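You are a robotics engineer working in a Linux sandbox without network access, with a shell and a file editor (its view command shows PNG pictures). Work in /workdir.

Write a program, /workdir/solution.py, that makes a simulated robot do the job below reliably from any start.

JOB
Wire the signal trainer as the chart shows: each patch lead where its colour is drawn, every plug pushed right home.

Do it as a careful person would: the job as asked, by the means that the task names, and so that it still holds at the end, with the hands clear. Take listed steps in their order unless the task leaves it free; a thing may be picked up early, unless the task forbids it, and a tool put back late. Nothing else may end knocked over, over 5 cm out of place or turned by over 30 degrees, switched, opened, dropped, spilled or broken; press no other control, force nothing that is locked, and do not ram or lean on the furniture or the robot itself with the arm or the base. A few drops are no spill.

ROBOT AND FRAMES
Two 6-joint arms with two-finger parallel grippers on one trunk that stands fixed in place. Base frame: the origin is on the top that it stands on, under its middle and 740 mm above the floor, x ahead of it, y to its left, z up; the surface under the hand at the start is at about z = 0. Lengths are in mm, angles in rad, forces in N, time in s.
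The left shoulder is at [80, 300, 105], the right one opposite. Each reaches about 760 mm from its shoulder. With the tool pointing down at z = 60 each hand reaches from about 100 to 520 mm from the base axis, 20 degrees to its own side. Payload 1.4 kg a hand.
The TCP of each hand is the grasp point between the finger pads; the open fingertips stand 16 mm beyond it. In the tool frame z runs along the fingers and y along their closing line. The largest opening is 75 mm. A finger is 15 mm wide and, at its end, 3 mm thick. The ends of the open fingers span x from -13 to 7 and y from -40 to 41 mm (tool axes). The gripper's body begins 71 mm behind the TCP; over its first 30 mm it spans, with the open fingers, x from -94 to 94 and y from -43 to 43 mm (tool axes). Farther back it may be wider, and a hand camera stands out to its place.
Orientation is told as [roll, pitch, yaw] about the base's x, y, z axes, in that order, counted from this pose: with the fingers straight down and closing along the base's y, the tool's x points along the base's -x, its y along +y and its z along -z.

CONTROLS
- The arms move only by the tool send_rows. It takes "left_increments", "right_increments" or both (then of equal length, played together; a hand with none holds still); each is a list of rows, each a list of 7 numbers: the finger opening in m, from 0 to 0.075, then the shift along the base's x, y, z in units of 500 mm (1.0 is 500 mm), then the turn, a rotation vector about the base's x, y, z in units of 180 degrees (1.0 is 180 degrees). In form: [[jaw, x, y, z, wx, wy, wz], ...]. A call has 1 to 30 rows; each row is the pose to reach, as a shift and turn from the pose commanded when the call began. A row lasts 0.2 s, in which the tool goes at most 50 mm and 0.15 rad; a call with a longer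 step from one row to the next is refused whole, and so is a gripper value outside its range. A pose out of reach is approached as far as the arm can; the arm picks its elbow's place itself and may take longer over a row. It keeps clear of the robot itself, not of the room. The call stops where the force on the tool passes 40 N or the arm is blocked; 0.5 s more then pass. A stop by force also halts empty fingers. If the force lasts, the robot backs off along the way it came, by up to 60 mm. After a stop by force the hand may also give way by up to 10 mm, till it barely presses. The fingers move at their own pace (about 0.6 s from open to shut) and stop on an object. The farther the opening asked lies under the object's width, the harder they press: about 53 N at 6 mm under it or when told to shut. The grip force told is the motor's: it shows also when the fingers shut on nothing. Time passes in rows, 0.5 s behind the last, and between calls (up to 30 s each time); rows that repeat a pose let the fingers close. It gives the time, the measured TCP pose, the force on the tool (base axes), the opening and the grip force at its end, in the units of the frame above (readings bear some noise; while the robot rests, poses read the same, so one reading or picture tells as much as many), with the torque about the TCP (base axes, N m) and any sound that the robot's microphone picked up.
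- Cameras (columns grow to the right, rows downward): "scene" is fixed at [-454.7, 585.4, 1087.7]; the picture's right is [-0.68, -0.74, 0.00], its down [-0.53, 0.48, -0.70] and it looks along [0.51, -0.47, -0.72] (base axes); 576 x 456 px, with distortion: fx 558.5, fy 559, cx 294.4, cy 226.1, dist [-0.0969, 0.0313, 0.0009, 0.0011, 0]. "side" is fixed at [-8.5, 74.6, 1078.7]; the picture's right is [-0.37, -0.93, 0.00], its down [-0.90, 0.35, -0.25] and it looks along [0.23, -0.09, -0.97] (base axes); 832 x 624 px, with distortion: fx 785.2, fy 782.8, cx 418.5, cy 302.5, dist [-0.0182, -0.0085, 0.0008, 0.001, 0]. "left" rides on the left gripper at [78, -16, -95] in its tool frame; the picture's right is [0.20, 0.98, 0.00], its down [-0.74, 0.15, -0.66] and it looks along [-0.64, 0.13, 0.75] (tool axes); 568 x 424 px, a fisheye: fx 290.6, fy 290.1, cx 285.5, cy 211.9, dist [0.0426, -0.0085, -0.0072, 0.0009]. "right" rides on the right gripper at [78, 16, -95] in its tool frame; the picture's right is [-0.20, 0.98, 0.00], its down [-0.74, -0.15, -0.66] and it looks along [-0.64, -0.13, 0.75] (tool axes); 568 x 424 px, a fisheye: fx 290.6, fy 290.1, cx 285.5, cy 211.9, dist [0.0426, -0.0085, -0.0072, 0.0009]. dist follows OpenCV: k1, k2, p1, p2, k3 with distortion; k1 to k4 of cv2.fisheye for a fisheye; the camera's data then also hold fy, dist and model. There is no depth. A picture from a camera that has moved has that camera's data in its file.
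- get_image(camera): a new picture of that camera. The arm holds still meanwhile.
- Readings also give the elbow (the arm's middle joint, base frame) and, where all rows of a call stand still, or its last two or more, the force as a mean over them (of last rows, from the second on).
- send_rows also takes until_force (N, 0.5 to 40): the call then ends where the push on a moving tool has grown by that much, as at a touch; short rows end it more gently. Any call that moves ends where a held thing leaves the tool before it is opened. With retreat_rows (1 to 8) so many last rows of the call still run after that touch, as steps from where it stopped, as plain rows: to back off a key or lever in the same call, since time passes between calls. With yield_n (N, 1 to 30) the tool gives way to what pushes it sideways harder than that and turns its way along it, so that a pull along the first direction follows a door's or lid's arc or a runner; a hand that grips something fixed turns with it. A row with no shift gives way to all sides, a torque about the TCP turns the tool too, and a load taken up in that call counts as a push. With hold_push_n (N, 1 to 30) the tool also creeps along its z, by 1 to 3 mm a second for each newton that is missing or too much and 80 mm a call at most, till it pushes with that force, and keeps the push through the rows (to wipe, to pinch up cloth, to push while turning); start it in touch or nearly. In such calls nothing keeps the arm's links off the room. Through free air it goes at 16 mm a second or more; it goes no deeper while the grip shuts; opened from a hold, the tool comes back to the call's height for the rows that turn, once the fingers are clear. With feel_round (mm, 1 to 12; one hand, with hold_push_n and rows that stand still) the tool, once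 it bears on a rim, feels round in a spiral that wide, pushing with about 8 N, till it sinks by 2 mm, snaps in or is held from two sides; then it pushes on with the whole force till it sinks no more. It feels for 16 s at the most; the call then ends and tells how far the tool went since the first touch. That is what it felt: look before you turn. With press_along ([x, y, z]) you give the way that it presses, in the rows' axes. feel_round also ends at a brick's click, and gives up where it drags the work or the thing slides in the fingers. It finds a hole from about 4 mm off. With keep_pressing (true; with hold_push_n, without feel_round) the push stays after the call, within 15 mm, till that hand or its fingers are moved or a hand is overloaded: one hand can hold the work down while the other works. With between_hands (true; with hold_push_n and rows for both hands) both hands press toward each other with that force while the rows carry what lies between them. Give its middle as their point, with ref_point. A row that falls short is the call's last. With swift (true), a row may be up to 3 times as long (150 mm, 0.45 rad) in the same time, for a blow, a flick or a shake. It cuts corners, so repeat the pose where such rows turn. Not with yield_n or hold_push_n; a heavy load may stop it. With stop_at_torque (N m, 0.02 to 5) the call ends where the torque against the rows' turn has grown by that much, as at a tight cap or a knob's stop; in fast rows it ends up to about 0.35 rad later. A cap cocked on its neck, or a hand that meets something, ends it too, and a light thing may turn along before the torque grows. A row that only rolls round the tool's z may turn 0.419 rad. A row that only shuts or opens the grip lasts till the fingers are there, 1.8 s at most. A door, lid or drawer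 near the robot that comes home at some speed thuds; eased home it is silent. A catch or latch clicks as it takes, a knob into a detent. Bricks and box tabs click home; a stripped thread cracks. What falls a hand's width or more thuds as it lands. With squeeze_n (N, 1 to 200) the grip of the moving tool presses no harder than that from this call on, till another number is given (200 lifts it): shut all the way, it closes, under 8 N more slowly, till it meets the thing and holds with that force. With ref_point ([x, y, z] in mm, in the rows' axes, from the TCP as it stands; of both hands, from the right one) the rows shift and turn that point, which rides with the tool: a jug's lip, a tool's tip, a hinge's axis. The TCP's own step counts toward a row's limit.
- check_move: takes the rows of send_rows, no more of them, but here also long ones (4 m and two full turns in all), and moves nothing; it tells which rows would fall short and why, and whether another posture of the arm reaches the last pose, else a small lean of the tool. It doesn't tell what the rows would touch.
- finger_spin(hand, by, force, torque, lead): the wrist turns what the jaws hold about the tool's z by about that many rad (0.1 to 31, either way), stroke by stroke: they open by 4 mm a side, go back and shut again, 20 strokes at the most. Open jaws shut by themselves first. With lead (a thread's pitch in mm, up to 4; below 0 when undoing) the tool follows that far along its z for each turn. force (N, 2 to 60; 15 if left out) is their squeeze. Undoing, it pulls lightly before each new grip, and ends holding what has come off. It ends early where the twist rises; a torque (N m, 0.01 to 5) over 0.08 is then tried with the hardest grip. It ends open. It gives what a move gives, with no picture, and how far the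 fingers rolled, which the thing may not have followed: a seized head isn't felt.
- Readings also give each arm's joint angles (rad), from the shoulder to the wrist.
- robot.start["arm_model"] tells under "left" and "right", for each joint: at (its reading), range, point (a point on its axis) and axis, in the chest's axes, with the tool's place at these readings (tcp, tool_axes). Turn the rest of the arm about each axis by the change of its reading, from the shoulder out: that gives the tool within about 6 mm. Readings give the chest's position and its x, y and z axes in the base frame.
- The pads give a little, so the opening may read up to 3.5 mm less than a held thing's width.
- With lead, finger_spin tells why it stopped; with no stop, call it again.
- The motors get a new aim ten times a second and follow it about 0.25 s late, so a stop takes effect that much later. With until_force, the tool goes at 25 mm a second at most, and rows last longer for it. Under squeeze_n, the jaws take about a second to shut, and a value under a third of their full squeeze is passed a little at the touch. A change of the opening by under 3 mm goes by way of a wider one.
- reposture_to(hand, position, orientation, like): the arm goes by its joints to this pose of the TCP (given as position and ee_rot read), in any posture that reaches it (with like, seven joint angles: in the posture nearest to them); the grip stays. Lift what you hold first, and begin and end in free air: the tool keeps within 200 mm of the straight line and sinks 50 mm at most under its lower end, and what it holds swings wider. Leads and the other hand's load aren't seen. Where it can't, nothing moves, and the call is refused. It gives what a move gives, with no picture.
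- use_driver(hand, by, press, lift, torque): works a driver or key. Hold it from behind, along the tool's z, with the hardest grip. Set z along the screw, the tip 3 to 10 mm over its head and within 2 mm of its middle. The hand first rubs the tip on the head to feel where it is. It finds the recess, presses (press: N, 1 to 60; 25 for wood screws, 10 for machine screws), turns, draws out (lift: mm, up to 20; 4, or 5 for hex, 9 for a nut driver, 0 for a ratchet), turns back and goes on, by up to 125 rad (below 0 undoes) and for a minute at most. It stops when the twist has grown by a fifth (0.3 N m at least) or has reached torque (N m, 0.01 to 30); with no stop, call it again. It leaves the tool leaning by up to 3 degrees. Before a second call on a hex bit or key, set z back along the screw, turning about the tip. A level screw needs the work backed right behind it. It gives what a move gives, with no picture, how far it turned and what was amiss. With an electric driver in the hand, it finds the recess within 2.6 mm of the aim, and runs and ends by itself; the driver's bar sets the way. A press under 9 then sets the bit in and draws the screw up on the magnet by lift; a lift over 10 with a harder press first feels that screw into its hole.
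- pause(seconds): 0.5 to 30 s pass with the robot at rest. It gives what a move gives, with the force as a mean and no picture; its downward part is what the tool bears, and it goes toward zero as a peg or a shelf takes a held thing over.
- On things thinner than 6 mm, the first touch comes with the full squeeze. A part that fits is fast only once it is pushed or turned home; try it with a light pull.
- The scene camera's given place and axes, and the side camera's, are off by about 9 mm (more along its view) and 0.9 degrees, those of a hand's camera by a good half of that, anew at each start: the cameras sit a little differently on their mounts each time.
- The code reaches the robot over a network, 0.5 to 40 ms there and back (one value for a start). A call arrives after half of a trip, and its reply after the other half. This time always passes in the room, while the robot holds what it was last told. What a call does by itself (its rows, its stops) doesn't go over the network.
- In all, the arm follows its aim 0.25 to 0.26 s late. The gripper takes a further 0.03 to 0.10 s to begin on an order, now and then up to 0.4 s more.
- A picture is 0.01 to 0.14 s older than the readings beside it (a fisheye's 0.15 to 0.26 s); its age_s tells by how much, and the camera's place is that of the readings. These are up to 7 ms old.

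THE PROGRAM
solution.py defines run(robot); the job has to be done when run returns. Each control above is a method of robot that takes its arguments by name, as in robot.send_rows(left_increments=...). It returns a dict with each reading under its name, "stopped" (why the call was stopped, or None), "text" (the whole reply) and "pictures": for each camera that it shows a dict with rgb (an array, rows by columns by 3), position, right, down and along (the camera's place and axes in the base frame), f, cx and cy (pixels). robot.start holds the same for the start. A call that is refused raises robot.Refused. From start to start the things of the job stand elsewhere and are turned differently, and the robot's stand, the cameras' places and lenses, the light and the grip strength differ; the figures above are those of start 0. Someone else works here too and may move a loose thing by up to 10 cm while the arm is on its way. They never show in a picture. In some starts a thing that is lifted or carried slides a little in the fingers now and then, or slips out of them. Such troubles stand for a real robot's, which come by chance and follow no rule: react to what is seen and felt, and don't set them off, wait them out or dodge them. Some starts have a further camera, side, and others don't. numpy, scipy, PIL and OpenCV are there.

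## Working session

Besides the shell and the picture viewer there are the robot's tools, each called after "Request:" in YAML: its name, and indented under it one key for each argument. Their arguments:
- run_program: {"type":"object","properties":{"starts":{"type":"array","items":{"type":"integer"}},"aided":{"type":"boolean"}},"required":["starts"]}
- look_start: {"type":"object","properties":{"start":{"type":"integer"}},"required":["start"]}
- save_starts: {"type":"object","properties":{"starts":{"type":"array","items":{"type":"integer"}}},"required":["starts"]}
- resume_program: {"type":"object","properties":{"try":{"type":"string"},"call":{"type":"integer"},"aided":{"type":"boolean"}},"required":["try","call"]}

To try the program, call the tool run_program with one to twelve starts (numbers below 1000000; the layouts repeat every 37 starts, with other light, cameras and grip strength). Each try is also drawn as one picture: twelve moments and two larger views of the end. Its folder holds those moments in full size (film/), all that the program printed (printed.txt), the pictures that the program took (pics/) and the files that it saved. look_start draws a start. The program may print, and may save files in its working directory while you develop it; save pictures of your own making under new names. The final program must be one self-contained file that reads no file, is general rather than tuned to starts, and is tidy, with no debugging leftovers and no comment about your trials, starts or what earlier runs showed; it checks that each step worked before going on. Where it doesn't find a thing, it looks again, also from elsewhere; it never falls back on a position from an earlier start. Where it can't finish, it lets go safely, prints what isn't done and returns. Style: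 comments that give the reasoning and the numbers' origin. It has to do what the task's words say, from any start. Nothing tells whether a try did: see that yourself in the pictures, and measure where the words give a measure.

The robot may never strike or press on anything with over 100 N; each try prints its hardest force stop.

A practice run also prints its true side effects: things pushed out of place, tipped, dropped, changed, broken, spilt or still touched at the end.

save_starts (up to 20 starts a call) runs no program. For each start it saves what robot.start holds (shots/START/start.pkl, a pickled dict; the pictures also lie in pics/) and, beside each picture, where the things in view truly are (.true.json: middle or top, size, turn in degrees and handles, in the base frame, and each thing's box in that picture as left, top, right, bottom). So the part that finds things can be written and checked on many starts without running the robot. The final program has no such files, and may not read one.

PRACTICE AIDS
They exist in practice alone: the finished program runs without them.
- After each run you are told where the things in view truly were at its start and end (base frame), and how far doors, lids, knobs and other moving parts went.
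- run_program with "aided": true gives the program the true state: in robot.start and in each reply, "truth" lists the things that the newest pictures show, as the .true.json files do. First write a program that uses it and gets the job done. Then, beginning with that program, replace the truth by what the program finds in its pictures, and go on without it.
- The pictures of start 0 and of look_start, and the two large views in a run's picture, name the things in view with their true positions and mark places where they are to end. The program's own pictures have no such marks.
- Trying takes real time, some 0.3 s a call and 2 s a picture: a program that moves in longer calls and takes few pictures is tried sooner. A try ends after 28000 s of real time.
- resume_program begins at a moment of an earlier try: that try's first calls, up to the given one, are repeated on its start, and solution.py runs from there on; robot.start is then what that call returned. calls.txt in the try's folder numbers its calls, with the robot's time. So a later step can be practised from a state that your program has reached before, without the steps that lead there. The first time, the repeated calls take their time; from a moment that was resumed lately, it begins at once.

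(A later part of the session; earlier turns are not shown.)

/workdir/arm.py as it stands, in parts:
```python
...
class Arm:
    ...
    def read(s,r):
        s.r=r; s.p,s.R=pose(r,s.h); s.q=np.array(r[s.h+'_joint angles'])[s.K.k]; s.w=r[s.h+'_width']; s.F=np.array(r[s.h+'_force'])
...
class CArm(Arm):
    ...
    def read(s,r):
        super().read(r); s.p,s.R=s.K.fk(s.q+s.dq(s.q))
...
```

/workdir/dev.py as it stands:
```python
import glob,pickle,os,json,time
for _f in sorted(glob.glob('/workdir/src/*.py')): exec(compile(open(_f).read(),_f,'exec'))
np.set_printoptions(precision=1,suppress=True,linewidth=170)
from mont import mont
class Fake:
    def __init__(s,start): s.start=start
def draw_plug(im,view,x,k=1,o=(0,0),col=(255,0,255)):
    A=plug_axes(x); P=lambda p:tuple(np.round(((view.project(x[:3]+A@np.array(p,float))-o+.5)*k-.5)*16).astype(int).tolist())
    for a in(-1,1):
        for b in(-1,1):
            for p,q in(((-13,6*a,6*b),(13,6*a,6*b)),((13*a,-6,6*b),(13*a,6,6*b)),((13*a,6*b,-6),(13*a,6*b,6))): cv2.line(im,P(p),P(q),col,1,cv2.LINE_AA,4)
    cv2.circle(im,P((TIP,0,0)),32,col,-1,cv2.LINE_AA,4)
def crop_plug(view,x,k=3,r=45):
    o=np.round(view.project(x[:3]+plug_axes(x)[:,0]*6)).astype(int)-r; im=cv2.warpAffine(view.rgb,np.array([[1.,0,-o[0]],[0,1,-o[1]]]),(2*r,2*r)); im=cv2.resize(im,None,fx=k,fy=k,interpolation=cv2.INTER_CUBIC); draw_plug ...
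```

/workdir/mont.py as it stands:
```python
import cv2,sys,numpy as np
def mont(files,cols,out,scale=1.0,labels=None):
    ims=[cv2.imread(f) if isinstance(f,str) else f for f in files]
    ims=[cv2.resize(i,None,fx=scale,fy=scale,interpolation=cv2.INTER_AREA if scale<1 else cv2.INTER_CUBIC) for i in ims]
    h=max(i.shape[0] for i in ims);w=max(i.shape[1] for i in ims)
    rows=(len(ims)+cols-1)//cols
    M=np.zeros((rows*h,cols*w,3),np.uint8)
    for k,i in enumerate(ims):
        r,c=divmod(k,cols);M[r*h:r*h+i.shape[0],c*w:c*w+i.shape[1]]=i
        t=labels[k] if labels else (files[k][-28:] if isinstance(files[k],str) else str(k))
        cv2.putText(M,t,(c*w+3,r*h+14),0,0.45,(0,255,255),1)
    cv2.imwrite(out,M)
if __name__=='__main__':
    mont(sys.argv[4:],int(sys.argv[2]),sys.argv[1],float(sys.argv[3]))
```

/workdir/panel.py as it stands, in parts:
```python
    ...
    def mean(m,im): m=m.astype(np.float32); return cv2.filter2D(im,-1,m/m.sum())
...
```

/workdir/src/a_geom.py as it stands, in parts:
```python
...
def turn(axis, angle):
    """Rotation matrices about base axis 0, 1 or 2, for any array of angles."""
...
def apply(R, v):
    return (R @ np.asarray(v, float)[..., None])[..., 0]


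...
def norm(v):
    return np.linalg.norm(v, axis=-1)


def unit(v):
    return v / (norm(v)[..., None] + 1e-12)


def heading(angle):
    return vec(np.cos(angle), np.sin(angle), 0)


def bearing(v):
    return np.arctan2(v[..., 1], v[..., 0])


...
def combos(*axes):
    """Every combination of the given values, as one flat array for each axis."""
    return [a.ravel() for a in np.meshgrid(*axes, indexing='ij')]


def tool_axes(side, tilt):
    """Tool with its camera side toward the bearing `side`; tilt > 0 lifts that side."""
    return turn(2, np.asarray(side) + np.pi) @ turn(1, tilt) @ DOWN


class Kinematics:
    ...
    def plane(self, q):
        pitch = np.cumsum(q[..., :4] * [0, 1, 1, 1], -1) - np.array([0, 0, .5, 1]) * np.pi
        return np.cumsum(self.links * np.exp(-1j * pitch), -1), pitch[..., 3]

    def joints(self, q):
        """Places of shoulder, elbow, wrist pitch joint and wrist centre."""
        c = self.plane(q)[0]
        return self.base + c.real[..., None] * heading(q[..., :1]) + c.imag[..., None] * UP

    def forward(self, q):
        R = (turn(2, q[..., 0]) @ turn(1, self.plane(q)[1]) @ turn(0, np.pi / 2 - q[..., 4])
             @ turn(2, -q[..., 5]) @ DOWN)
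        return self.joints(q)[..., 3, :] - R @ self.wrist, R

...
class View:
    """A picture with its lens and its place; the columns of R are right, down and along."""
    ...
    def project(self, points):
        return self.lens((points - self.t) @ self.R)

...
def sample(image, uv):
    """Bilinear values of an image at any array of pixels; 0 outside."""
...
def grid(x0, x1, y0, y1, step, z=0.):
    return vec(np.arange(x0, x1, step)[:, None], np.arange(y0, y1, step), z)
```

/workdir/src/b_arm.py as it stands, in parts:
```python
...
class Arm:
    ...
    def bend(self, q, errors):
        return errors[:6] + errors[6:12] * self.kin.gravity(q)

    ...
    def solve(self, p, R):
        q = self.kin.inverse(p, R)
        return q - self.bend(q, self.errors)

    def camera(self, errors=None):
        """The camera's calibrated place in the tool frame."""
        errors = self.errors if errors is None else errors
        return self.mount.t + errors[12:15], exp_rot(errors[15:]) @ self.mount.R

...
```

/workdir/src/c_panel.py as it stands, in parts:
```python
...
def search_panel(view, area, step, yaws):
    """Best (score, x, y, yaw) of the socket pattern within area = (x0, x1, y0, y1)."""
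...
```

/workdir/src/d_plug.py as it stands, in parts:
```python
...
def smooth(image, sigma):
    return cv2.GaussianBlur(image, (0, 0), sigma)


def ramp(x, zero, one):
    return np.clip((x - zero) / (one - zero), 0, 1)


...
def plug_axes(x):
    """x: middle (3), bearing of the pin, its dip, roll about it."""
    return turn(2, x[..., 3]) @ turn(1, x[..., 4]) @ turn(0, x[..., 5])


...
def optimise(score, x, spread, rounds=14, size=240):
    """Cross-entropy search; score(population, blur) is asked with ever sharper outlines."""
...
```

```bash
cd /workdir; cat > src/e_bench.py <<'E'


# ---------------------------------------------------------------- what the hands must keep clear of

KNOBS = np.array([[-100., 95.], [-100., 0.], [-100., -95.]])    # motor, sensor and lamp, 25 mm high
CHART_LEAN, CHART_HALF_WIDTH, CHART_HEIGHT = 30 * DEG, 212., 270.
PAD = np.array([1., 0., 11.])       # middle of the fingertips' pads, in the tool frame
GRIP_BACK = 2.                      # the pads take the body this far behind its middle
PIN = TIP - HALF_BODY[0]


def hand_spheres(opening, camera):
    """The hand as spheres (x, y, z, radius) in the tool frame, measured from pictures of it.

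    The radii include a margin that grows with the distance from the fingertips.
    """
    spheres = []
    for side in (1, -1):
        for z in np.linspace(16, -58, 8):
            up = (16 - z) / 74
            rear = np.interp(-z, [-16, 35, 58], [-5, -48, -96])
            for part in np.linspace(0, 1, 2 + int(3 * up)):
                outer = opening / 2 + 3 + (1 - part) * 24 * up ** 1.5 + part * 10 * up
                spheres.append((7 + part * (rear - 7), side * outer, z, 7 * up))
    spheres += [(x, y, z, 14) for x in (-88, -44, 0) for y in (-38, 0, 38) for z in (-72, -95)]
    spheres += [(-44, 0, -130, 40), (*camera + [4, 0, -5], 25)]
    spheres += [(x, camera[1] * x / 80, -101, 12) for x in (25, 45, 65)]
    return np.array(spheres)


def box_distance(points, low, high):
    over = np.maximum(low - points, points - high)
    return norm(np.maximum(over, 0)) + np.minimum(over.max(-1), 0)


def post_distance(points, xy, radius, top):
    return np.maximum(norm(points[..., :2] - xy) - radius, points[..., 2] - top)


class Bench:
    """Where the trainer, the chart and the table's edges are, and which sockets are filled."""

    def __init__(self, arms):
        self.arms = arms
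        self.t, self.yaw = np.zeros(3), 0.
        self.chart = None               # foot of the chart's face: (middle, yaw)
        self.edges = np.zeros((0, 3))   # walls may stand at the table's edges: (nx, ny, offset)
        self.seated = {}

    @property
    def R(self):
        return turn(2, self.yaw)

    def local(self, points):
        return (points - self.t) @ self.R

    def world(self, points):
        return points @ self.R.T + self.t

    def clearance(self, points):
        """Distance of points from everything but the table top."""
        local = self.local(points)
        gaps = [box_distance(local, *CASE), post_distance(points, (0, 0), 55, 2000)]    # camera pole
        gaps += [post_distance(local, xy, 12, TOP + 25) for xy in KNOBS]
        gaps += [post_distance(local, SOCKETS[i, :2], 8, TOP + 38) for i in self.seated]
        for arm in self.arms:
            gaps += [post_distance(points, arm.kin.base[:2], 50, 150),
                     box_distance(points - arm.kin.base, [-38, -102, -20], [38, 102, 15])]
        if self.chart is None:          # until it is found, it may stand anywhere behind the trainer
            behind, half_width = local - [55, 0, 0], 330
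        else:
            behind, half_width = (points - self.chart[0]) @ turn(2, self.chart[1]), CHART_HALF_WIDTH
        gaps += [behind @ [-np.cos(CHART_LEAN), 0, np.sin(CHART_LEAN)]]
        gaps[-1] = np.maximum.reduce([gaps[-1], abs(behind[..., 1]) - half_width, behind[..., 2] - CHART_HEIGHT])
        gaps += [edge[2] - points[..., :2] @ edge[:2] for edge in self.edges]
        return np.minimum.reduce(gaps)

    def room(self, arm, q, opening, tips=True):
        """Least clearance of the hand at motor angles q; without `tips` these may touch the table."""
        spheres = hand_spheres(opening, arm.mount.t)
        q = q + arm.bend(q, arm.errors)
        (p, R), joints = arm.kin.forward(q), arm.kin.joints(q)
        points = p[..., None, :] + spheres[:, :3] @ inv(R)
        # The motor of the wrist's second joint stands out from the wrist centre.
        motor = apply(turn(2, q[..., 0]) @ turn(1, arm.kin.plane(q)[1]), [70, 0, 0])[..., None, :]
        points = np.concatenate([points, joints[..., 3:, :], joints[..., 3:, :] + motor], -2)
        radii = np.r_[spheres[:, 3], 42, 45]
        height = points[..., 2] + (0 if tips else np.r_[ramp(spheres[:, 2], -30, 0) * 20, 0, 0])
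        shoulder, upper = joints[..., :1, :], joints[..., 1:2, :] - joints[..., :1, :]
        along = np.clip(((points - shoulder) * upper).sum(-1) / (upper * upper).sum(-1), 0, 1)
        own_arm = norm(points - shoulder - along[..., None] * upper) - 45
        return (np.minimum.reduce([self.clearance(points), height, own_arm]) - radii).min(-1)

    def cost(self, arm, q, opening, wanted=10., tips=True):
        """Price of passing through the postures q (last axis but one): infinite if impossible."""
        margin = arm.kin.margin(q).min(-1)
        cost = np.full(margin.shape, np.inf)
        possible = margin > .035
        if possible.any():
            room = self.room(arm, q[possible], opening, tips).min(-1)
            cost[possible] = np.where(room < 0, np.inf, 2 * ramp(room, wanted, 0) ** 2
                                      + ramp(margin[possible], .2, .035) ** 2)
        return cost

    # ------------------------------------------------------------ choosing poses

    def viewpoints(self, arm, target, distances, lowest):
        """Postures in which the target shows just ahead of the fingers, and their prices."""
        side, tilt, distance = combos(bearing(arm.kin.base - target) + np.arange(-100, 101, 20) * DEG,
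                                      np.array([-40, -25, -10, 5, 15]) * DEG, distances)
        R = tool_axes(side, tilt)
        p = target - apply(R, arm.mount.t + distance[:, None] * unit(vec(-.25, -arm.mount.t[1] / 200, 1)))
        q = arm.solve(p, R)
        cost = self.cost(arm, q[:, None], 75, wanted=40) + np.where(p[:, 2] < lowest, np.inf, 0)
        return q, cost + ramp(-tilt, -.2, .7) ** 2

    def grasps(self, arm, plug, opening):
        """Ways to take a plug, as (price, p, R, slant), cheapest first.

        The slant is the pin's angle from the fingers' direction toward the camera side. The
        hand leans over the plug's cable end, so that little turning is left to do.
        """
        way, lean = combos([1, -1], np.arange(-20, 41, 5) * DEG)
        R = tool_axes(plug[3] + (way < 0) * np.pi, way * lean)
        p = plug[:3] - GRIP_BACK * plug_axes(plug)[:, 0] - R @ PAD
        slant = way * (np.pi / 2 - plug[4] - lean)
        q = arm.solve(p[:, None] + np.array([0, 30])[:, None] * UP, R[:, None])
        cost = self.cost(arm, q, opening, tips=False) + ramp(abs(slant), 55 * DEG, 110 * DEG) * 5 + .3 * (way < 0)
        cost[lean > np.where(way > 0, 31, 41) * DEG] = np.inf       # the fingers' sloping edge limits this
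        return [(cost[i], p[i], R[i], slant[i]) for i in np.argsort(cost) if cost[i] < np.inf]

    def pivots(self, arm, slant, goal, near):
        """Ways to turn a held plug from `slant` to `goal` against a wall of the trainer.

        Returns (price, point on the wall, direction of the push, camera side, first and last tilt).
        """
        walls = ([(x, s * CASE[1, 1], -s * np.pi / 2) for s in (1, -1) for x in np.linspace(-112, 22, 6)]
                 + [(CASE[0, 0], y, 0.) for y in np.linspace(-126, 126, 9)])
        wall, skew, first, last = combos(np.arange(len(walls)), np.array([-25, 0, 25]) * DEG,
                                         np.array([40, 50]) * DEG, np.array([70, 85, 100]) * DEG)
        x, y, push = np.array(walls)[wall].T
        point, push = self.world(vec(x, y, TOP - 10)), push + self.yaw + skew
        way = np.sign(slant - goal)
        side = push + (way < 0) * np.pi
        # `first` and `last` are the pin's least and greatest dip; the tool tilts only to keep to them.
        tilts = way * vec(np.minimum(np.pi / 2 - first - way * slant, 0), np.maximum(np.pi / 2 - last - way * goal, 0))
        part = np.linspace(0, 1, 3)
        R = tool_axes(side[:, None], tilts[:, :1] + part * np.diff(tilts))
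        slants = slant + part * (goal - slant)
        p = point[:, None] - apply(R, PAD + (TIP + GRIP_BACK) * vec(np.sin(slants), 0, np.cos(slants)))
        p[..., 2] += 3                  # the fingertips pass close by the edge
        cost = (self.cost(arm, arm.solve(p, R), 12) + norm(point - near) / 120 + abs(skew) * 1.5
                + abs(tilts).sum(1) * .5 + (first < 45 * DEG) * .3 + ramp(last, 80 * DEG, 100 * DEG) * .6)
        return [(cost[i], point[i], heading(push[i]), side[i], tilts[i])
                for i in np.argsort(cost)[:8] if cost[i] < np.inf]

    def insertions(self, arm, socket, slants):
        """Ways to hold a plug upright over a socket, as (price, camera side, slant), cheapest first."""
        hole = self.world(SOCKETS[socket])
        side, slant = combos(bearing(arm.kin.base - hole) + np.arange(-120, 121, 10) * DEG, slants)
        R = tool_axes(side, -slant)
        p = hole - R @ PAD + (TIP + GRIP_BACK) * UP
        q = arm.solve(p[:, None] + np.array([-PIN + 4, 25])[:, None] * UP, R[:, None])
        cost = self.cost(arm, q, 18, wanted=15) + ((slant - 17 * DEG) / (15 * DEG)) ** 2 + .1 * q[:, 0, 5] ** 2
        return [(cost[i], side[i], slant[i]) for i in np.argsort(cost) if cost[i] < np.inf]
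E
cat > t10.py <<'E'
from dev import *
WIRES=dict(red=(0,10),yellow=(8,3),blue=(9,6),green=(11,2),white=(12,5),black=(13,7))
for s in range(27):
    d=pickle.load(open(f'shots/{s}/start.pkl','rb')); arms=[Arm(Fake(d),h) for h in('left','right')]; B=Bench(arms)
    sc,x,y,yaw=search_panel(View(d['pictures']['side']),(150,560,-660,260),2.,np.arange(-15,15.1,1.5)*DEG)
    b=search_panel(View(d['pictures']['scene']),(150,560,-660,260),2.,np.arange(-15,15.1,1.5)*DEG)
    if b[0]>sc+3: sc,x,y,yaw=b
    B.t=vec(x,y,0);B.yaw=yaw; B.chart=(B.world(vec(75,0,0)),yaw)
    T={(t['name'],tuple(t['centre'])):t for c in d['pictures'] for t in json.load(open(f'shots/{s}/pics/000_{c}.true.json'))['things']}
    out=[];t0=time.time()
    for col,socks in WIRES.items():
        lead=[t for t in T.values() if t['name']==col+' patch lead']
        if not lead: continue
        ins={a.hand:[(B.insertions(a,k,np.arange(5,41,5)*DEG) or [(np.inf,0,0)])[0] for k in socks] for a in arms}
        C=np.array(lead[0]['corners']); P=[np.array(t['centre']) for t in T.values() if t['name']==col+' banana plug']
        if col=='black':
            C=C[np.argsort(abs(B.local(C)[:,1]))]; u=unit(C[:2].mean(0)-C[2:].mean(0)); P=[c+u*25 for c in C[:2]]
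        o=[]
        for p,k in zip(P,(0,1)):
            u=unit(np.mean(P,0)-lead[0]['centre']); plug=np.r_[p[:2]-4.5*u[:2],6,bearing(u),0,0]; best=(np.inf,'--')
            for a in arms:
                ci,side,goal=ins[a.hand][k]
                if ci==np.inf: continue
                for cg,pp,R,sl in B.grasps(a,plug,30)[:4]:
                    pv=B.pivots(a,sl,goal,plug[:3])
                    if pv: best=min(best,(cg+ci+pv[0][0],f'{a.hand[0]}{sl/DEG:.0f}>{goal/DEG:.0f}'))
            o.append(f'{best[1]}({best[0]:.0f})')
        out.append(col[:3]+' '+' '.join(o))
    print(s,B.t[:2].round(),' '.join(out),flush=True)
E
time python3 t10.py
```

```text
0 [362. -40.] red l-50>15(2) l-50>20(2) yel l-50>20(2) l-50>15(1) blu l-55>15(2) l-50>30(3) gre r-65>15(4) r-50>15(1) whi r60>15(2) r60>15(2) bla --(inf) r-50>15(2)
1 [424. -58.] red l-50>15(2) l-50>15(2) yel l-50>15(1) l-50>25(2) blu l-50>15(2) l-50>35(4) gre r-80>15(6) r-50>15(1) whi r-50>15(1) r-50>15(1) bla r60>15(2) r60>15(2)
2 [402. -40.] red l-50>15(2) l-65>15(3) yel l-50>15(1) l-50>20(2) blu l-50>15(2) l-50>35(4) gre --(inf) r-50>15(2) whi r60>15(2) r60>15(2) bla r60>15(2) r60>15(2)
3 [ 372. -362.] red r60>15(2) r60>15(2) yel r60>15(2) r65>15(2) blu r70>15(3) r70>15(3) gre r60>15(3) r60>15(2) whi r70>15(3) r75>15(3) bla r90>15(5) r95>15(7)
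4 [ 316. -308.] red r80>15(5) r60>15(1) yel r75>15(3) r75>15(4) blu r85>15(4) r85>15(5) gre r60>15(2) r60>15(2) whi r75>15(3) r75>15(3) bla r80>15(4) --(inf)
5 [404. -30.] red l-50>15(1) l-50>15(2) yel l-50>20(1) l-50>15(1) blu --(inf) --(inf) gre r60>15(2) r60>15(2) whi r60>15(2) r60>15(1) bla r60>15(2) r60>15(2)
6 [362. -46.] red l-50>15(2) l-50>15(1) yel l-50>15(2) l-50>15(2) blu l-50>15(2) l-50>30(3) gre l95>15(7) r-50>15(1) whi r-55>15(2) r-50>15(2) bla --(inf) --(inf)
7 [ 392. -330.] red r60>15(2) r60>15(2) yel r60>15(2) r60>15(2) blu r60>15(1) --(inf) gre r75>15(4) r75>15(3) whi r85>15(4) r85>15(4) bla r85>15(7) --(inf)
8 [ 352. -324.] red r75>15(4) r60>15(2) yel r60>15(2) r65>15(2) blu r65>15(2) r70>15(2) gre r60>15(2) r60>15(2) whi r80>15(4) r85>15(4) bla r85>15(5) r80>15(4)
9 [ 480. -340.] red r60>15(2) r60>15(2) yel r65>15(2) r70>15(3) blu r100>15(8) --(inf) gre r60>15(2) r60>15(2) whi r65>15(2) r70>15(3) bla r110>15(11) r100>15(8)
10 [352.   4.] red --(inf) l-55>20(2) yel l-50>20(1) l-50>15(1) blu l-50>15(1) l-50>20(2) gre r60>15(4) r-50>15(2) whi r-50>15(2) r-50>15(2) bla --(inf) r-50>15(1)
11 [ 390. -328.] red r60>15(1) r60>15(2) yel r80>15(4) r85>15(4) blu --(inf) --(inf) gre r80>15(4) r85>15(4) whi r85>15(4) r90>15(5) bla --(inf) --(inf)
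12 [ 350. -342.] red r60>15(1) r60>15(1) yel r60>15(1) r60>15(1) blu r80>15(4) r85>15(5) gre r80>15(4) r80>15(4) whi r85>15(4) r90>15(5) bla --(inf) --(inf)
13 [ 386. -412.] red r60>15(2) r60>15(1) yel r60>15(2) r70>15(3) blu r60>15(2) r70>15(3) gre r80>15(4) r85>15(4) whi r95>15(5) r100>15(7) bla --(inf) --(inf)
14 [ 380. -398.] red r60>15(2) r60>15(2) yel r65>15(2) r65>15(3) blu --(inf) --(inf) gre r75>15(4) r85>15(4) whi r90>20(5) r95>15(5) bla --(inf) --(inf)
15 [ 298. -334.] red r60>15(1) r60>15(1) yel r65>15(2) r70>15(3) blu --(inf) --(inf) gre r60>15(2) r60>15(2) whi r70>15(3) r70>15(3) bla r85>15(4) --(inf)
16 [412. -42.] red l-50>15(2) l-50>15(2) yel l-50>15(2) l-50>20(1) blu l-50>15(1) l-50>35(3) gre r60>15(2) r-55>20(2) whi r-50>15(2) r-50>15(2) bla r-50>15(2) r-50>15(2)
17 [ 430. -404.] red r60>15(2) r60>15(2) yel r65>15(2) r70>15(3) blu r80>15(4) --(inf) gre r65>15(2) r70>15(3) whi r100>15(7) r105>15(10) bla --(inf) --(inf)
18 [428. -68.] red l-50>15(2) l-50>20(2) yel l-50>15(1) l-50>25(2) blu l-50>15(2) l60>40(4) gre r60>20(2) r60>20(2) whi r-55>15(1) r-50>15(1) bla --(inf) r-50>15(1)
19 [ 300. -364.] red r60>15(2) r60>15(1) yel r60>15(2) r60>15(2) blu r70>15(3) r75>15(4) gre r60>15(2) r60>15(1) whi r70>15(3) r75>15(3) bla --(inf) --(inf)
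20 [ 464. -338.] red r60>15(2) r60>15(2) yel r75>15(3) r75>15(3) blu r85>15(5) r-85>15(6) gre r60>15(2) r60>15(2) whi r60>15(2) r70>15(3) bla --(inf) r110>15(11)
21 [320.  16.] red l-65>15(3) l60>15(2) yel l-50>15(2) l-50>15(1) blu --(inf) --(inf) gre --(inf) r-50>15(2) whi r60>15(2) r-55>15(2) bla r-50>15(2) r-50>15(2)
22 [336. -48.] red l-50>15(2) l-50>15(2) yel --(inf) --(inf) blu --(inf) --(inf) gre r-50>15(1) r-50>15(1) whi r60>15(2) r60>15(2) bla r60>15(2) r60>15(2)
23 [356. -54.] red l-65>15(3) l-50>15(1) yel l-50>15(2) l-50>15(2) blu --(inf) --(inf) gre r-50>15(2) r-50>15(2) whi r60>15(2) r60>15(2) bla r60>15(2) --(inf)
24 [ 354. -290.] red r75>15(3) r60>15(1) yel r75>15(3) r75>15(3) blu r70>15(3) --(inf) gre r60>15(2) r60>15(2) whi r75>15(3) r75>15(3) bla r60>15(2) r70>15(3)
25 [ 468. -380.] red r-55>15(3) r-50>15(2) yel r60>15(1) r60>15(2) blu r60>15(1) r70>15(3) gre r65>15(2) r65>15(2) whi r80>15(4) r-80>15(5) bla --(inf) --(inf)
26 [ 332. -344.] red r60>15(2) r60>15(2) yel r60>15(1) r60>15(2) blu r75>15(4) --(inf) gre r65>15(2) r70>15(3) whi r80>15(4) r85>15(4) bla --(inf) --(inf)
real	0m47.928s
user	0m46.283s
sys	0m1.687s
```

```bash
cd /workdir; python3 - <<'E'
s=open('src/e_bench.py').read()
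a=s.index('def hand_spheres'); b=s.index('def box_distance')
s=s[:a]+'''def finger_shape(opening):
    """One finger as measured from pictures: (level, front to rear, inner and outer face, xyz)."""
    z, part = np.linspace(16, -58, 8)[:, None], np.linspace(0, 1, 4)
    up = (16 - z) / 74
    x = 7 + part * (np.interp(-z, [-16, 35, 58], [-5, -48, -96]) - 7)
    outer = opening / 2 + 3 + (1 - part) * 24 * up ** 1.5 + part * 10 * up
    return np.stack([vec(x, opening / 2, z), vec(x, outer, z)], 2)


def hand_spheres(opening, camera):
    """The hand as spheres (x, y, z, radius); their margin grows with the distance from the fingertips."""
    finger = finger_shape(opening)[:, :, 1].reshape(-1, 3)
    spheres = [(x, side * y, z, (16 - z) / 11) for x, y, z in finger for side in (1, -1)]
    spheres += [(x, y, z, 14) for x in (-88, -44, 0) for y in (-38, 0, 38) for z in (-72, -95)]
    spheres += [(-44, 0, -130, 40), (*camera + [4, 0, -5], 25)]
    spheres += [(x, camera[1] * x / 80, -101, 12) for x in (25, 45, 65)]
    return np.array(spheres)


def open_sight(view, margin=7):
    """1 where a hand camera's picture shows the room, 0 where it shows the hand or the lens's rim."""
    lens, hidden = view.at(*view.arm.camera()), np.zeros(view.rgb.shape[:2], np.uint8)
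    for side in (1, -1):
        uv = lens.project(finger_shape(view.width) * [1, side, 1])
        for level in range(7):
            cv2.fillConvexPoly(hidden, cv2.convexHull(uv[level:level + 2].reshape(-1, 2).astype(np.int32)), 1)
    rail = lens.project(vec(7, np.linspace(-70, 70, 9), -60))
    cv2.fillPoly(hidden, [np.vstack([rail, rail[::-1] + [0, 300]]).astype(np.int32)], 1)
    hidden[view.rgb.max(-1) < 2] = 1
    return 1 - cv2.dilate(hidden, np.ones((2 * margin + 1,) * 2)).astype(np.float32)


'''+s[b:]
open('src/e_bench.py','w').write(s)
E
cat > src/f_chart.py <<'E'


# ---------------------------------------------------------------- the chart

# The chart draws the panel 1.165 times its size, with the controller's row 227 mm up its face.
DOTS = SOCKETS[:, :2] * 1.165 + [227, 0]
# The chart's inks, as parts of the paper's brightness.
INKS = {'red': (.9, .25, .25), 'yellow': (1.1, .9, .27), 'blue': (.27, .45, .9),
        'green': (.23, .58, .33), 'white': (1.1, 1.1, 1.1), 'black': (.24, .24, .25)}


def on_chart(pose, spots):
    """Base-frame points of spots (up the face, to the left) for poses (x, y, yaw) of its foot."""
    face = vec(spots[..., 0] * np.sin(CHART_LEAN), spots[..., 1], spots[..., 0] * np.cos(CHART_LEAN))
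    points = face.reshape(-1, 3) @ inv(turn(2, pose[..., 2])) + (pose * [1, 1, 0])[..., None, :]
    return points.reshape(pose.shape[:-1] + face.shape)


def circle(radius, n):
    return radius * heading((np.arange(n) + .5) * 2 * np.pi / n)[:, :2]


def find_chart(bench, views):
    """Pose of the chart's foot, from the pattern of its dots, and the mean contrast of these."""
    inks = [np.dstack([smooth(np.log(v.rgb.min(-1) + np.float32(10)), .8), v.sight]) for v in views]
    spots = DOTS[:, None] + np.vstack([circle(5.5, 4), circle(12.5, 6)])

    def score(poses, blur=None):
        points, total, count = on_chart(poses, spots), 0., 0.
        for view, ink in zip(views, inks):
            values = sample(ink, view.project(points))
            seen = values[..., 1].min(-1) > .9
            paper = np.sort(values[..., 4:, 0])[..., 2]
            total += seen * np.clip(paper - values[..., :4, 0].max(-1), 0, .6)
            count += seen
        return (total / (count + .5)).mean(-1)
    x, y, yaw = combos(np.arange(40, 240, 5.), np.arange(-160, 161, 5.), np.array([-4, 0, 4]) * DEG)
    poses = bench.world(vec(x, y, 0)) + vec(0, 0, bench.yaw + yaw)
    pose = optimise(score, poses[score(poses).argmax()], [5, 5, 4 * DEG], rounds=8)
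    return pose, score(pose[None])[0]


def read_chart(pose, views):
    """{colour: (socket, socket)} as drawn, or None unless every lead is plain to read."""
    step, corner = 1.5, np.array([120., -180.])
    points = on_chart(pose, grid(corner[0], 255, corner[1], 180, step)[..., :2])
    sheets = []
    for view in views:
        uv = view.project(points)
        sheet, seen = sample(view.rgb.astype(np.float32), uv), sample(view.sight, uv) > .9
        paper = smooth(cv2.morphologyEx(smooth(sheet, 1), cv2.MORPH_CLOSE, np.ones((19, 19))), 3)
        sheets.append(np.ma.array(sheet / (paper + 1), mask=np.dstack([~seen] * 3)))
    sheet = np.ma.median(np.ma.stack(sheets), 0).filled(9).astype(np.float32)

    def match(spots, ink):
        return ramp(norm(sample(sheet, ((spots - corner) / step)[..., ::-1]) - ink), .5, .2).mean(-1)
    lines = DOTS[:, None, None] + np.linspace(.2, .8, 13)[:, None] * (DOTS - DOTS[:, None])[:, :, None]
    wiring = {}
    for colour, ink in INKS.items():
        # A plug fills its dot to the middle, where a free socket is drawn with a dark hole.
        dots = np.minimum(match(DOTS[:, None] + circle(1, 3), ink), match(DOTS[:, None] + circle(4.5, 6), ink))
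        pairs = np.triu(np.minimum.outer(dots, dots) * (1 + match(lines, ink)), 1)
        second, best = np.argsort(pairs, None)[-2:]
        if pairs.flat[best] < .6 or pairs.flat[second] > .75 * pairs.flat[best]:
            return None
        wiring[colour] = tuple(int(i) for i in np.unravel_index(best, pairs.shape))
    return wiring if len({i for pair in wiring.values() for i in pair}) == 2 * len(wiring) else None
E
cat > t9.py <<'E'
from dev import *
res={}
for s in range(27):
    d=pickle.load(open(f'shots/{s}/start.pkl','rb')); arms=[Arm(Fake(d),h) for h in('left','right')]; B=Bench(arms); o=[]
    for c in('side','scene'):
        v=View(d['pictures'][c]); v.sight=np.ones(v.rgb.shape[:2],np.float32)
        sc,x,y,yaw=search_panel(v,(150,560,-660,260),2.,np.arange(-15,15.1,1.5)*DEG); B.t=vec(x,y,0);B.yaw=yaw
        t0=time.time(); pose,q=find_chart(B,[v]); w=read_chart(pose,[v]); l=B.local(pose*[1,1,0])
        o.append((sc+q*20,B.t,yaw,l,pose[2]-yaw,q,w))
    print(s,*[f'{x[1][:2]} {x[3][:2]} {x[4]/DEG:.1f} q{x[5]:.2f} {None if x[6] is None else x[6]==dict(red=(0,10),yellow=(3,8),blue=(6,9),green=(2,11),white=(5,12),black=(7,13))} |' for x in o],round(time.time()-t0,1))
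    c=max(o,key=lambda x:x[5]); t=o[0] if o[0][0]>o[1][0]-8 else o[1]; res[s]=(t[1],t[2],c[3],c[4])
pickle.dump(res,open('v/layouts.pkl','wb'))
D=pickle.load(open('runs/010_start0/cal.pkl','rb')); ims=[]
for k in(3,20):
    h,q,lag,p,Rt,w,pic=D['v'][k]; A=Arm(Fake(D['start']),h); A.errors[12:15]=[-5.3,3.1,3.8] if h=='right' else [-.3,-2.4,-3.2]; A.width=w; v=A.view(pic,q,lag); ims.append((v.rgb*(.6+.4*open_sight(v,0)[...,None])+[60,0,0]*(1-open_sight(v,0)[...,None])).astype(np.uint8)[...,::-1])
v.rgb=cv2.imread('runs/011_start0/pics/059_left.png')[...,::-1]; v.width=11.6; ims.append((v.rgb*(.6+.4*open_sight(v,0)[...,None])+[60,0,0]*(1-open_sight(v,0)[...,None])).astype(np.uint8)[...,::-1])
mont(ims,3,'v/a.png')
E
time python3 t9.py
```

```text
0 [362. -40.] [115.9  59.1] 1.2 q0.31 False | [366. -32.] [115.3  60.9] 1.6 q0.32 None | 0.1
1 [424. -58.] [68.1 28.8] -1.0 q0.15 None | [430. -64.] [73.3 25.7] -1.3 q0.29 None | 0.1
2 [402. -40.] [ 87.1 -33.8] -4.8 q0.29 None | [406. -48.] [ 89.1 -38.9] -5.3 q0.35 True | 0.2
3 [ 372. -362.] [74.6 48.4] 0.7 q0.14 None | [ 386. -356.] [75.7 43.5] -1.0 q0.20 None | 0.1
4 [ 298. -314.] [124.4  20.8] 1.4 q0.26 None | [ 316. -308.] [121.9  19.6] 0.8 q0.23 None | 0.1
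5 [404. -30.] [ 176.6 -153.2] 5.6 q0.06 None | [382. -28.] [101.  130.2] -8.5 q0.10 None | 0.1
6 [362. -46.] [122.9  21.6] 1.9 q0.31 None | [344. -54.] [127.7  24.6] 1.3 q0.32 None | 0.1
7 [ 392. -330.] [98.4 56.5] -0.6 q0.35 True | [ 400. -370.] [112.   57.6] -1.7 q0.25 None | 0.2
8 [ 352. -324.] [ 165.1 -115.7] 8.3 q0.12 None | [ 352. -354.] [222.   -5.9] 10.3 q0.13 None | 0.1
9 [ 480. -340.] [ 60.5 -36.3] 2.1 q0.35 True | [ 458. -344.] [ 55.7 -31.4] 4.1 q0.27 True | 0.1
10 [352.   4.] [109.9 -75.2] -3.1 q0.30 None | [334.   8.] [109.7 -72.7] -3.0 q0.34 True | 0.1
11 [ 390. -328.] [151.5   5.1] -2.9 q0.32 True | [ 394. -318.] [155.5   2.3] -3.7 q0.35 True | 0.1
12 [ 350. -342.] [124.2  -2.8] 0.5 q0.33 True | [ 400. -362.] [126.3  -6.3] 1.3 q0.34 True | 0.2
13 [ 386. -412.] [143.6  35.5] 3.0 q0.33 True | [ 386. -422.] [148.2  35.6] 1.6 q0.31 True | 0.1
14 [ 380. -398.] [154.2  -8.4] -7.1 q0.35 True | [ 414. -422.] [161.7 -15.3] -7.9 q0.30 True | 0.1
15 [ 298. -334.] [140.5 -17.2] -1.6 q0.34 True | [ 326. -322.] [138.3 -61. ] -1.6 q0.23 None | 0.1
16 [412. -42.] [ 78.5 -48.2] 2.9 q0.17 None | [414. -56.] [78.6 -4. ] 2.9 q0.33 True | 0.1
17 [ 430. -404.] [ 98.3 -50.8] 2.7 q0.33 None | [ 434. -390.] [102.7 -52.2] 1.4 q0.24 None | 0.2
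18 [414. -68.] [ 188.6 -118.4] 5.2 q0.11 None | [428. -68.] [ 77.6 -11.8] 6.4 q0.34 True | 0.1
19 [ 300. -364.] [141.6   0.2] 1.7 q0.20 None | [ 320. -374.] [144.7  -5.2] 0.8 q0.18 None | 0.1
20 [ 464. -338.] [78.1 31.4] 6.9 q0.34 True | [ 440. -332.] [72.4 30.5] 7.2 q0.23 None | 0.1
21 [320.  16.] [206.9 121. ] -4.4 q0.08 None | [346.  22.] [125.4 121.2] -14.2 q0.11 None | 0.1
22 [336. -48.] [104.6  68.7] -6.5 q0.08 None | [320. -48.] [141.6 -57.7] -8.0 q0.35 True | 0.2
23 [356. -54.] [121.3 -27.6] -1.5 q0.24 None | [368. -50.] [117.4 -28. ] 0.4 q0.22 None | 0.1
24 [ 354. -290.] [91.2 10.1] -3.3 q0.34 True | [ 370. -288.] [89.3  9.7] -3.6 q0.34 True | 0.1
25 [ 468. -380.] [69.2 13.2] 8.5 q0.31 True | [ 446. -378.] [ 76.1 -93. ] 4.8 q0.11 None | 0.1
26 [ 332. -344.] [147.3  -0.7] 6.1 q0.26 None | [ 328. -376.] [148.2  -2.9] 4.9 q0.35 True | 0.1
real	0m12.184s
user	0m11.259s
sys	0m1.195s
```

View /workdir/v/a.png

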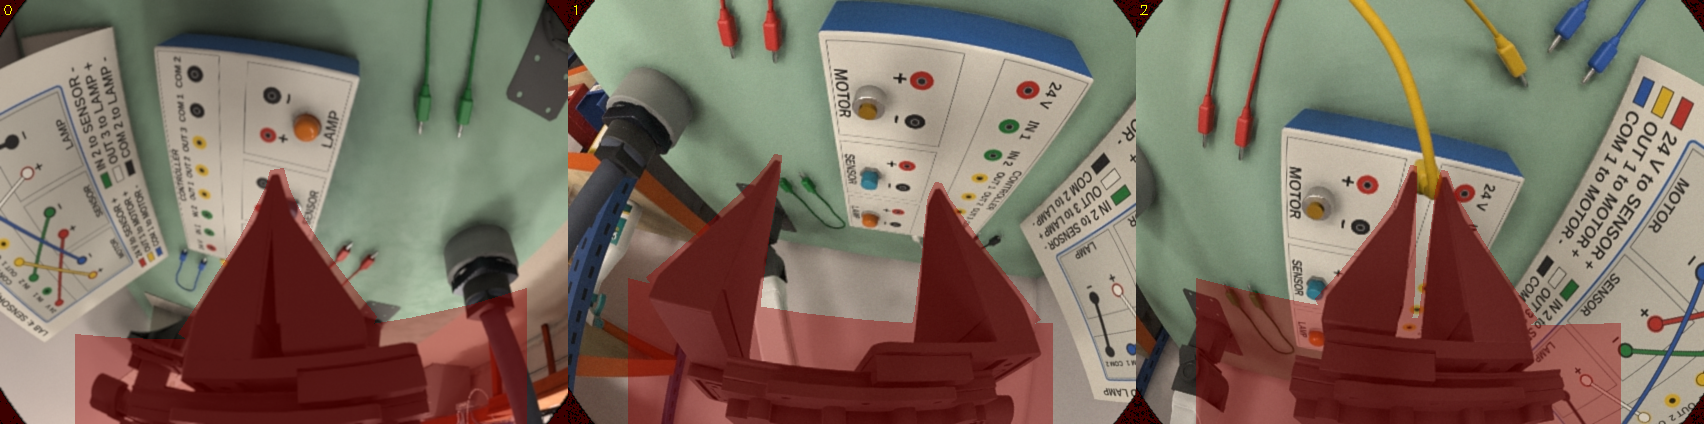

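```bash
cd /workdir; python3 - <<'E'
s=open('src/e_bench.py').read()
s=s.replace("vec(7, np.linspace(-70, 70, 9), -60)","vec(7, np.linspace(-70, 70, 9), -65)")
s=s.replace("    hidden[view.rgb.max(-1) < 2] = 1\n","    hidden[norm(np.indices(hidden.shape).T - view.centre[::-1]).T > 1.07 * view.focal[0]] = 1\n")
s=s.replace('''        way, lean = combos([1, -1], np.arange(-20, 41, 5) * DEG)
        R = tool_axes(plug[3] + (way < 0) * np.pi, way * lean)
''','''        way, lean, roll, skew = combos([1, -1], np.arange(-20, 41, 5) * DEG, np.arange(-20, 21, 10) * DEG,
                                       np.array([-15, 0, 15]) * DEG)
        R = turn(2, plug[3] + skew) @ turn(0, roll) @ tool_axes((way < 0) * np.pi, way * lean)
''')
s=s.replace('''        cost = self.cost(arm, q, opening, tips=False) + ramp(abs(slant), 55 * DEG, 110 * DEG) * 5 + .3 * (way < 0)
''','''        cost = (self.cost(arm, q, opening, tips=False) + ramp(abs(slant), 55 * DEG, 110 * DEG) * 5
                + .3 * (way < 0) + (roll / (13 * DEG)) ** 2 + (skew / (14 * DEG)) ** 2)
''')
open('src/e_bench.py','w').write(s)
s=open('src/f_chart.py').read()
s=s.replace("np.array([-4, 0, 4]) * DEG)","np.arange(-16, 17, 4) * DEG)")
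s=s.replace("""    def match(spots, ink):
        return ramp(norm(sample(sheet, ((spots - corner) / step)[..., ::-1]) - ink), .5, .2).mean(-1)
""","""    def colours(spots):
        return sample(sheet, ((spots - corner) / step)[..., ::-1])

    def match(spots, ink):
        return ramp(norm(colours(spots) - ink), .5, .2).mean(-1)
    if colours(DOTS[:, None] + circle(6, 6)).max() > 2:     # a dot shows in no view
        return None
""")
open('src/f_chart.py','w').write(s)
s=open('t10.py').read()
a=s.index("    sc,x,y,yaw=search"); b=s.index("    T={")
s=s[:a]+"    B.t,B.yaw,l,y=pickle.load(open('v/layouts.pkl','rb'))[s]; B.chart=(B.world(l),B.yaw+y)\n"+s[b:]
s=s.replace("B.t[:2].round(),","B.t[:2].round(),l[:2].round(),")
open('t10.py','w').write(s)
E
python3 t9.py | grep -c False;  time python3 t10.py
```

```text
0
0 [362. -40.] [115.  61.] red l-50>15(2) l-50>15(2) yel l-50>15(2) l-50>15(1) blu l-55>15(2) l-55>30(4) gre r-55>15(3) r-50>15(1) whi r60>15(2) r60>15(2) bla r-50>15(2) r-50>15(2)
1 [424. -58.] [73. 26.] red l-50>15(2) l-50>15(2) yel l-50>15(1) l-50>25(2) blu l-50>15(2) l-50>35(4) gre r-50>15(3) r-50>15(1) whi r-50>15(1) r-50>15(1) bla r60>15(2) r60>15(2)
2 [402. -40.] [ 89. -39.] red l-50>15(2) l-50>15(2) yel l-50>15(2) l-50>20(2) blu l-50>15(2) l-50>35(4) gre r60>15(4) r-50>15(2) whi r60>15(2) r60>15(2) bla r60>15(2) r60>15(2)
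3 [ 372. -362.] [76. 43.] red r60>15(2) r60>15(2) yel r60>15(2) r65>15(2) blu r70>15(3) r65>15(3) gre r60>15(3) r60>15(2) whi r65>15(3) r65>15(3) bla r80>15(4) r85>15(5)
4 [ 298. -314.] [124.  21.] red r60>15(3) r60>15(1) yel r75>15(4) r75>15(4) blu r85>15(4) r75>15(5) gre r60>15(2) r60>15(1) whi r75>15(3) r75>15(3) bla r70>15(3) r75>15(4)
5 [404. -30.] [81. 20.] red l-50>15(1) l-50>20(2) yel l-50>15(1) l-50>15(1) blu l-50>15(2) --(inf) gre r60>15(2) r60>15(2) whi r60>15(2) r60>15(1) bla r60>15(2) r60>15(2)
6 [362. -46.] [128.  25.] red l-50>15(2) l-50>15(2) yel l-50>15(2) l-50>15(2) blu l-50>15(2) l-50>30(3) gre r-50>15(3) r-50>15(1) whi r-55>15(2) r-50>15(2) bla r-50>15(2) r-50>15(1)
7 [ 392. -330.] [98. 57.] red r60>15(2) r60>15(2) yel r60>15(2) r60>15(2) blu r60>15(1) r60>15(2) gre r75>15(4) r75>15(3) whi r85>15(4) r85>15(4) bla r-55>15(3) r-60>15(4)
8 [ 352. -324.] [83. 10.] red r60>15(3) r60>15(2) yel r60>15(2) r65>15(2) blu r65>15(2) r60>15(3) gre r60>15(2) r60>15(2) whi r80>15(4) r85>15(4) bla r65>15(4) r70>15(4)
9 [ 480. -340.] [ 60. -36.] red r60>15(2) r60>15(2) yel r65>15(2) r65>15(2) blu r95>15(6) r95>15(8) gre r60>15(2) r60>15(2) whi r65>15(2) r60>15(2) bla r100>15(8) r95>15(6)
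10 [352.   4.] [110. -73.] red l-60>15(5) l-55>15(2) yel l-50>15(1) l-50>15(1) blu l-50>15(1) l-50>20(2) gre r-50>15(2) r-50>15(2) whi r-50>15(2) r-50>15(2) bla r-55>15(2) r-50>15(1)
11 [ 390. -328.] [155.   2.] red r60>15(1) r60>15(2) yel r75>15(4) r75>15(4) blu r65>15(2) r70>15(3) gre r80>15(4) r85>15(4) whi r80>15(4) r85>15(5) bla r70>15(5) r-55>15(6)
12 [ 350. -342.] [126.  -6.] red r60>15(1) r60>15(1) yel r60>15(1) r60>15(1) blu r65>15(3) r70>15(4) gre r80>15(4) r80>15(4) whi r80>15(4) r80>15(5) bla r90>15(7) r95>15(5)
13 [ 386. -412.] [144.  35.] red r60>15(2) r60>15(1) yel r60>15(2) r60>15(3) blu r60>15(2) r-55>15(3) gre r80>15(4) r85>15(4) whi r95>15(5) r95>15(6) bla r110>15(9) r105>15(8)
14 [ 380. -398.] [154.  -8.] red r60>15(2) r60>15(2) yel r65>15(2) r60>15(3) blu r65>15(3) r70>15(4) gre r70>15(3) r75>15(4) whi r80>15(4) r85>15(5) bla r-55>15(6) r-65>15(9)
15 [ 298. -334.] [141. -17.] red r60>15(1) r60>15(1) yel r65>15(2) r65>15(3) blu r65>15(2) r65>15(3) gre r60>15(2) r60>15(2) whi r65>15(2) r65>15(2) bla r75>15(4) r65>15(5)
16 [412. -42.] [79. -4.] red l-50>15(2) l-50>15(2) yel l-50>15(2) l-50>20(1) blu l-50>15(1) l-50>35(3) gre r60>15(2) r-55>20(2) whi r-50>15(2) r-50>15(2) bla r-50>15(2) r-50>15(2)
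17 [ 430. -404.] [ 98. -51.] red r60>15(2) r60>15(2) yel r65>15(2) r60>15(2) blu r70>15(3) r60>15(4) gre r65>15(2) r60>15(2) whi r95>15(6) r95>15(7) bla r100>15(11) r100>15(10)
18 [428. -68.] [ 78. -12.] red l-50>15(2) l-50>20(2) yel l-50>15(1) l-50>25(2) blu l-50>15(2) l60>40(4) gre r60>15(2) r60>20(2) whi r-55>15(1) r-50>15(1) bla r-50>15(1) r-50>15(1)
19 [ 300. -364.] [142.   0.] red r60>15(2) r60>15(1) yel r60>15(2) r60>15(2) blu r65>15(3) r65>15(3) gre r60>15(2) r60>15(1) whi r65>15(3) r65>15(3) bla r60>15(3) r75>15(4)
20 [ 464. -338.] [78. 31.] red r60>15(2) r60>15(2) yel r65>15(3) r70>15(3) blu r75>15(4) r65>15(4) gre r60>15(2) r60>15(2) whi r60>15(2) r60>15(3) bla r100>15(11) r100>15(9)
21 [320.  16.] [ 87. -35.] red l-55>15(2) l60>15(2) yel l-50>15(2) l-50>15(1) blu l-50>15(2) l-50>15(2) gre r-55>15(4) r-50>15(2) whi r60>15(2) r-55>15(2) bla r-50>15(2) --(inf)
22 [336. -48.] [142. -57.] red l-50>15(2) l-50>20(2) yel l-50>15(2) l-50>15(3) blu l-55>15(4) l-50>25(5) gre r-50>15(1) r-50>15(1) whi r60>15(2) r60>15(2) bla r60>15(2) r60>15(2)
23 [356. -54.] [121. -28.] red l-50>15(3) l-50>15(1) yel l-50>15(2) l-50>15(2) blu l-50>15(2) l-50>30(4) gre r-50>15(2) r-50>15(2) whi r60>15(2) r60>15(2) bla r60>15(1) r60>15(2)
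24 [ 354. -290.] [91. 10.] red r75>15(3) r60>15(1) yel r75>15(3) r70>15(3) blu r65>15(2) r65>15(3) gre r60>15(2) r60>15(2) whi r75>15(3) r75>15(3) bla r60>15(2) r60>15(3)
25 [ 468. -380.] [69. 13.] red r-50>15(3) r-50>15(2) yel r60>15(1) r60>15(2) blu r60>15(1) r60>15(2) gre r65>15(2) r65>15(2) whi r65>15(3) r75>15(4) bla r-75>15(9) r-80>15(7)
26 [ 332. -344.] [148.  -3.] red r60>15(2) r60>15(2) yel r60>15(1) r60>15(2) blu r65>15(3) r65>15(3) gre r65>15(2) r65>15(3) whi r70>15(3) r75>15(4) bla r65>15(4) r75>15(3)
real	1m6.954s
user	1m3.110s
sys	0m3.980s
```

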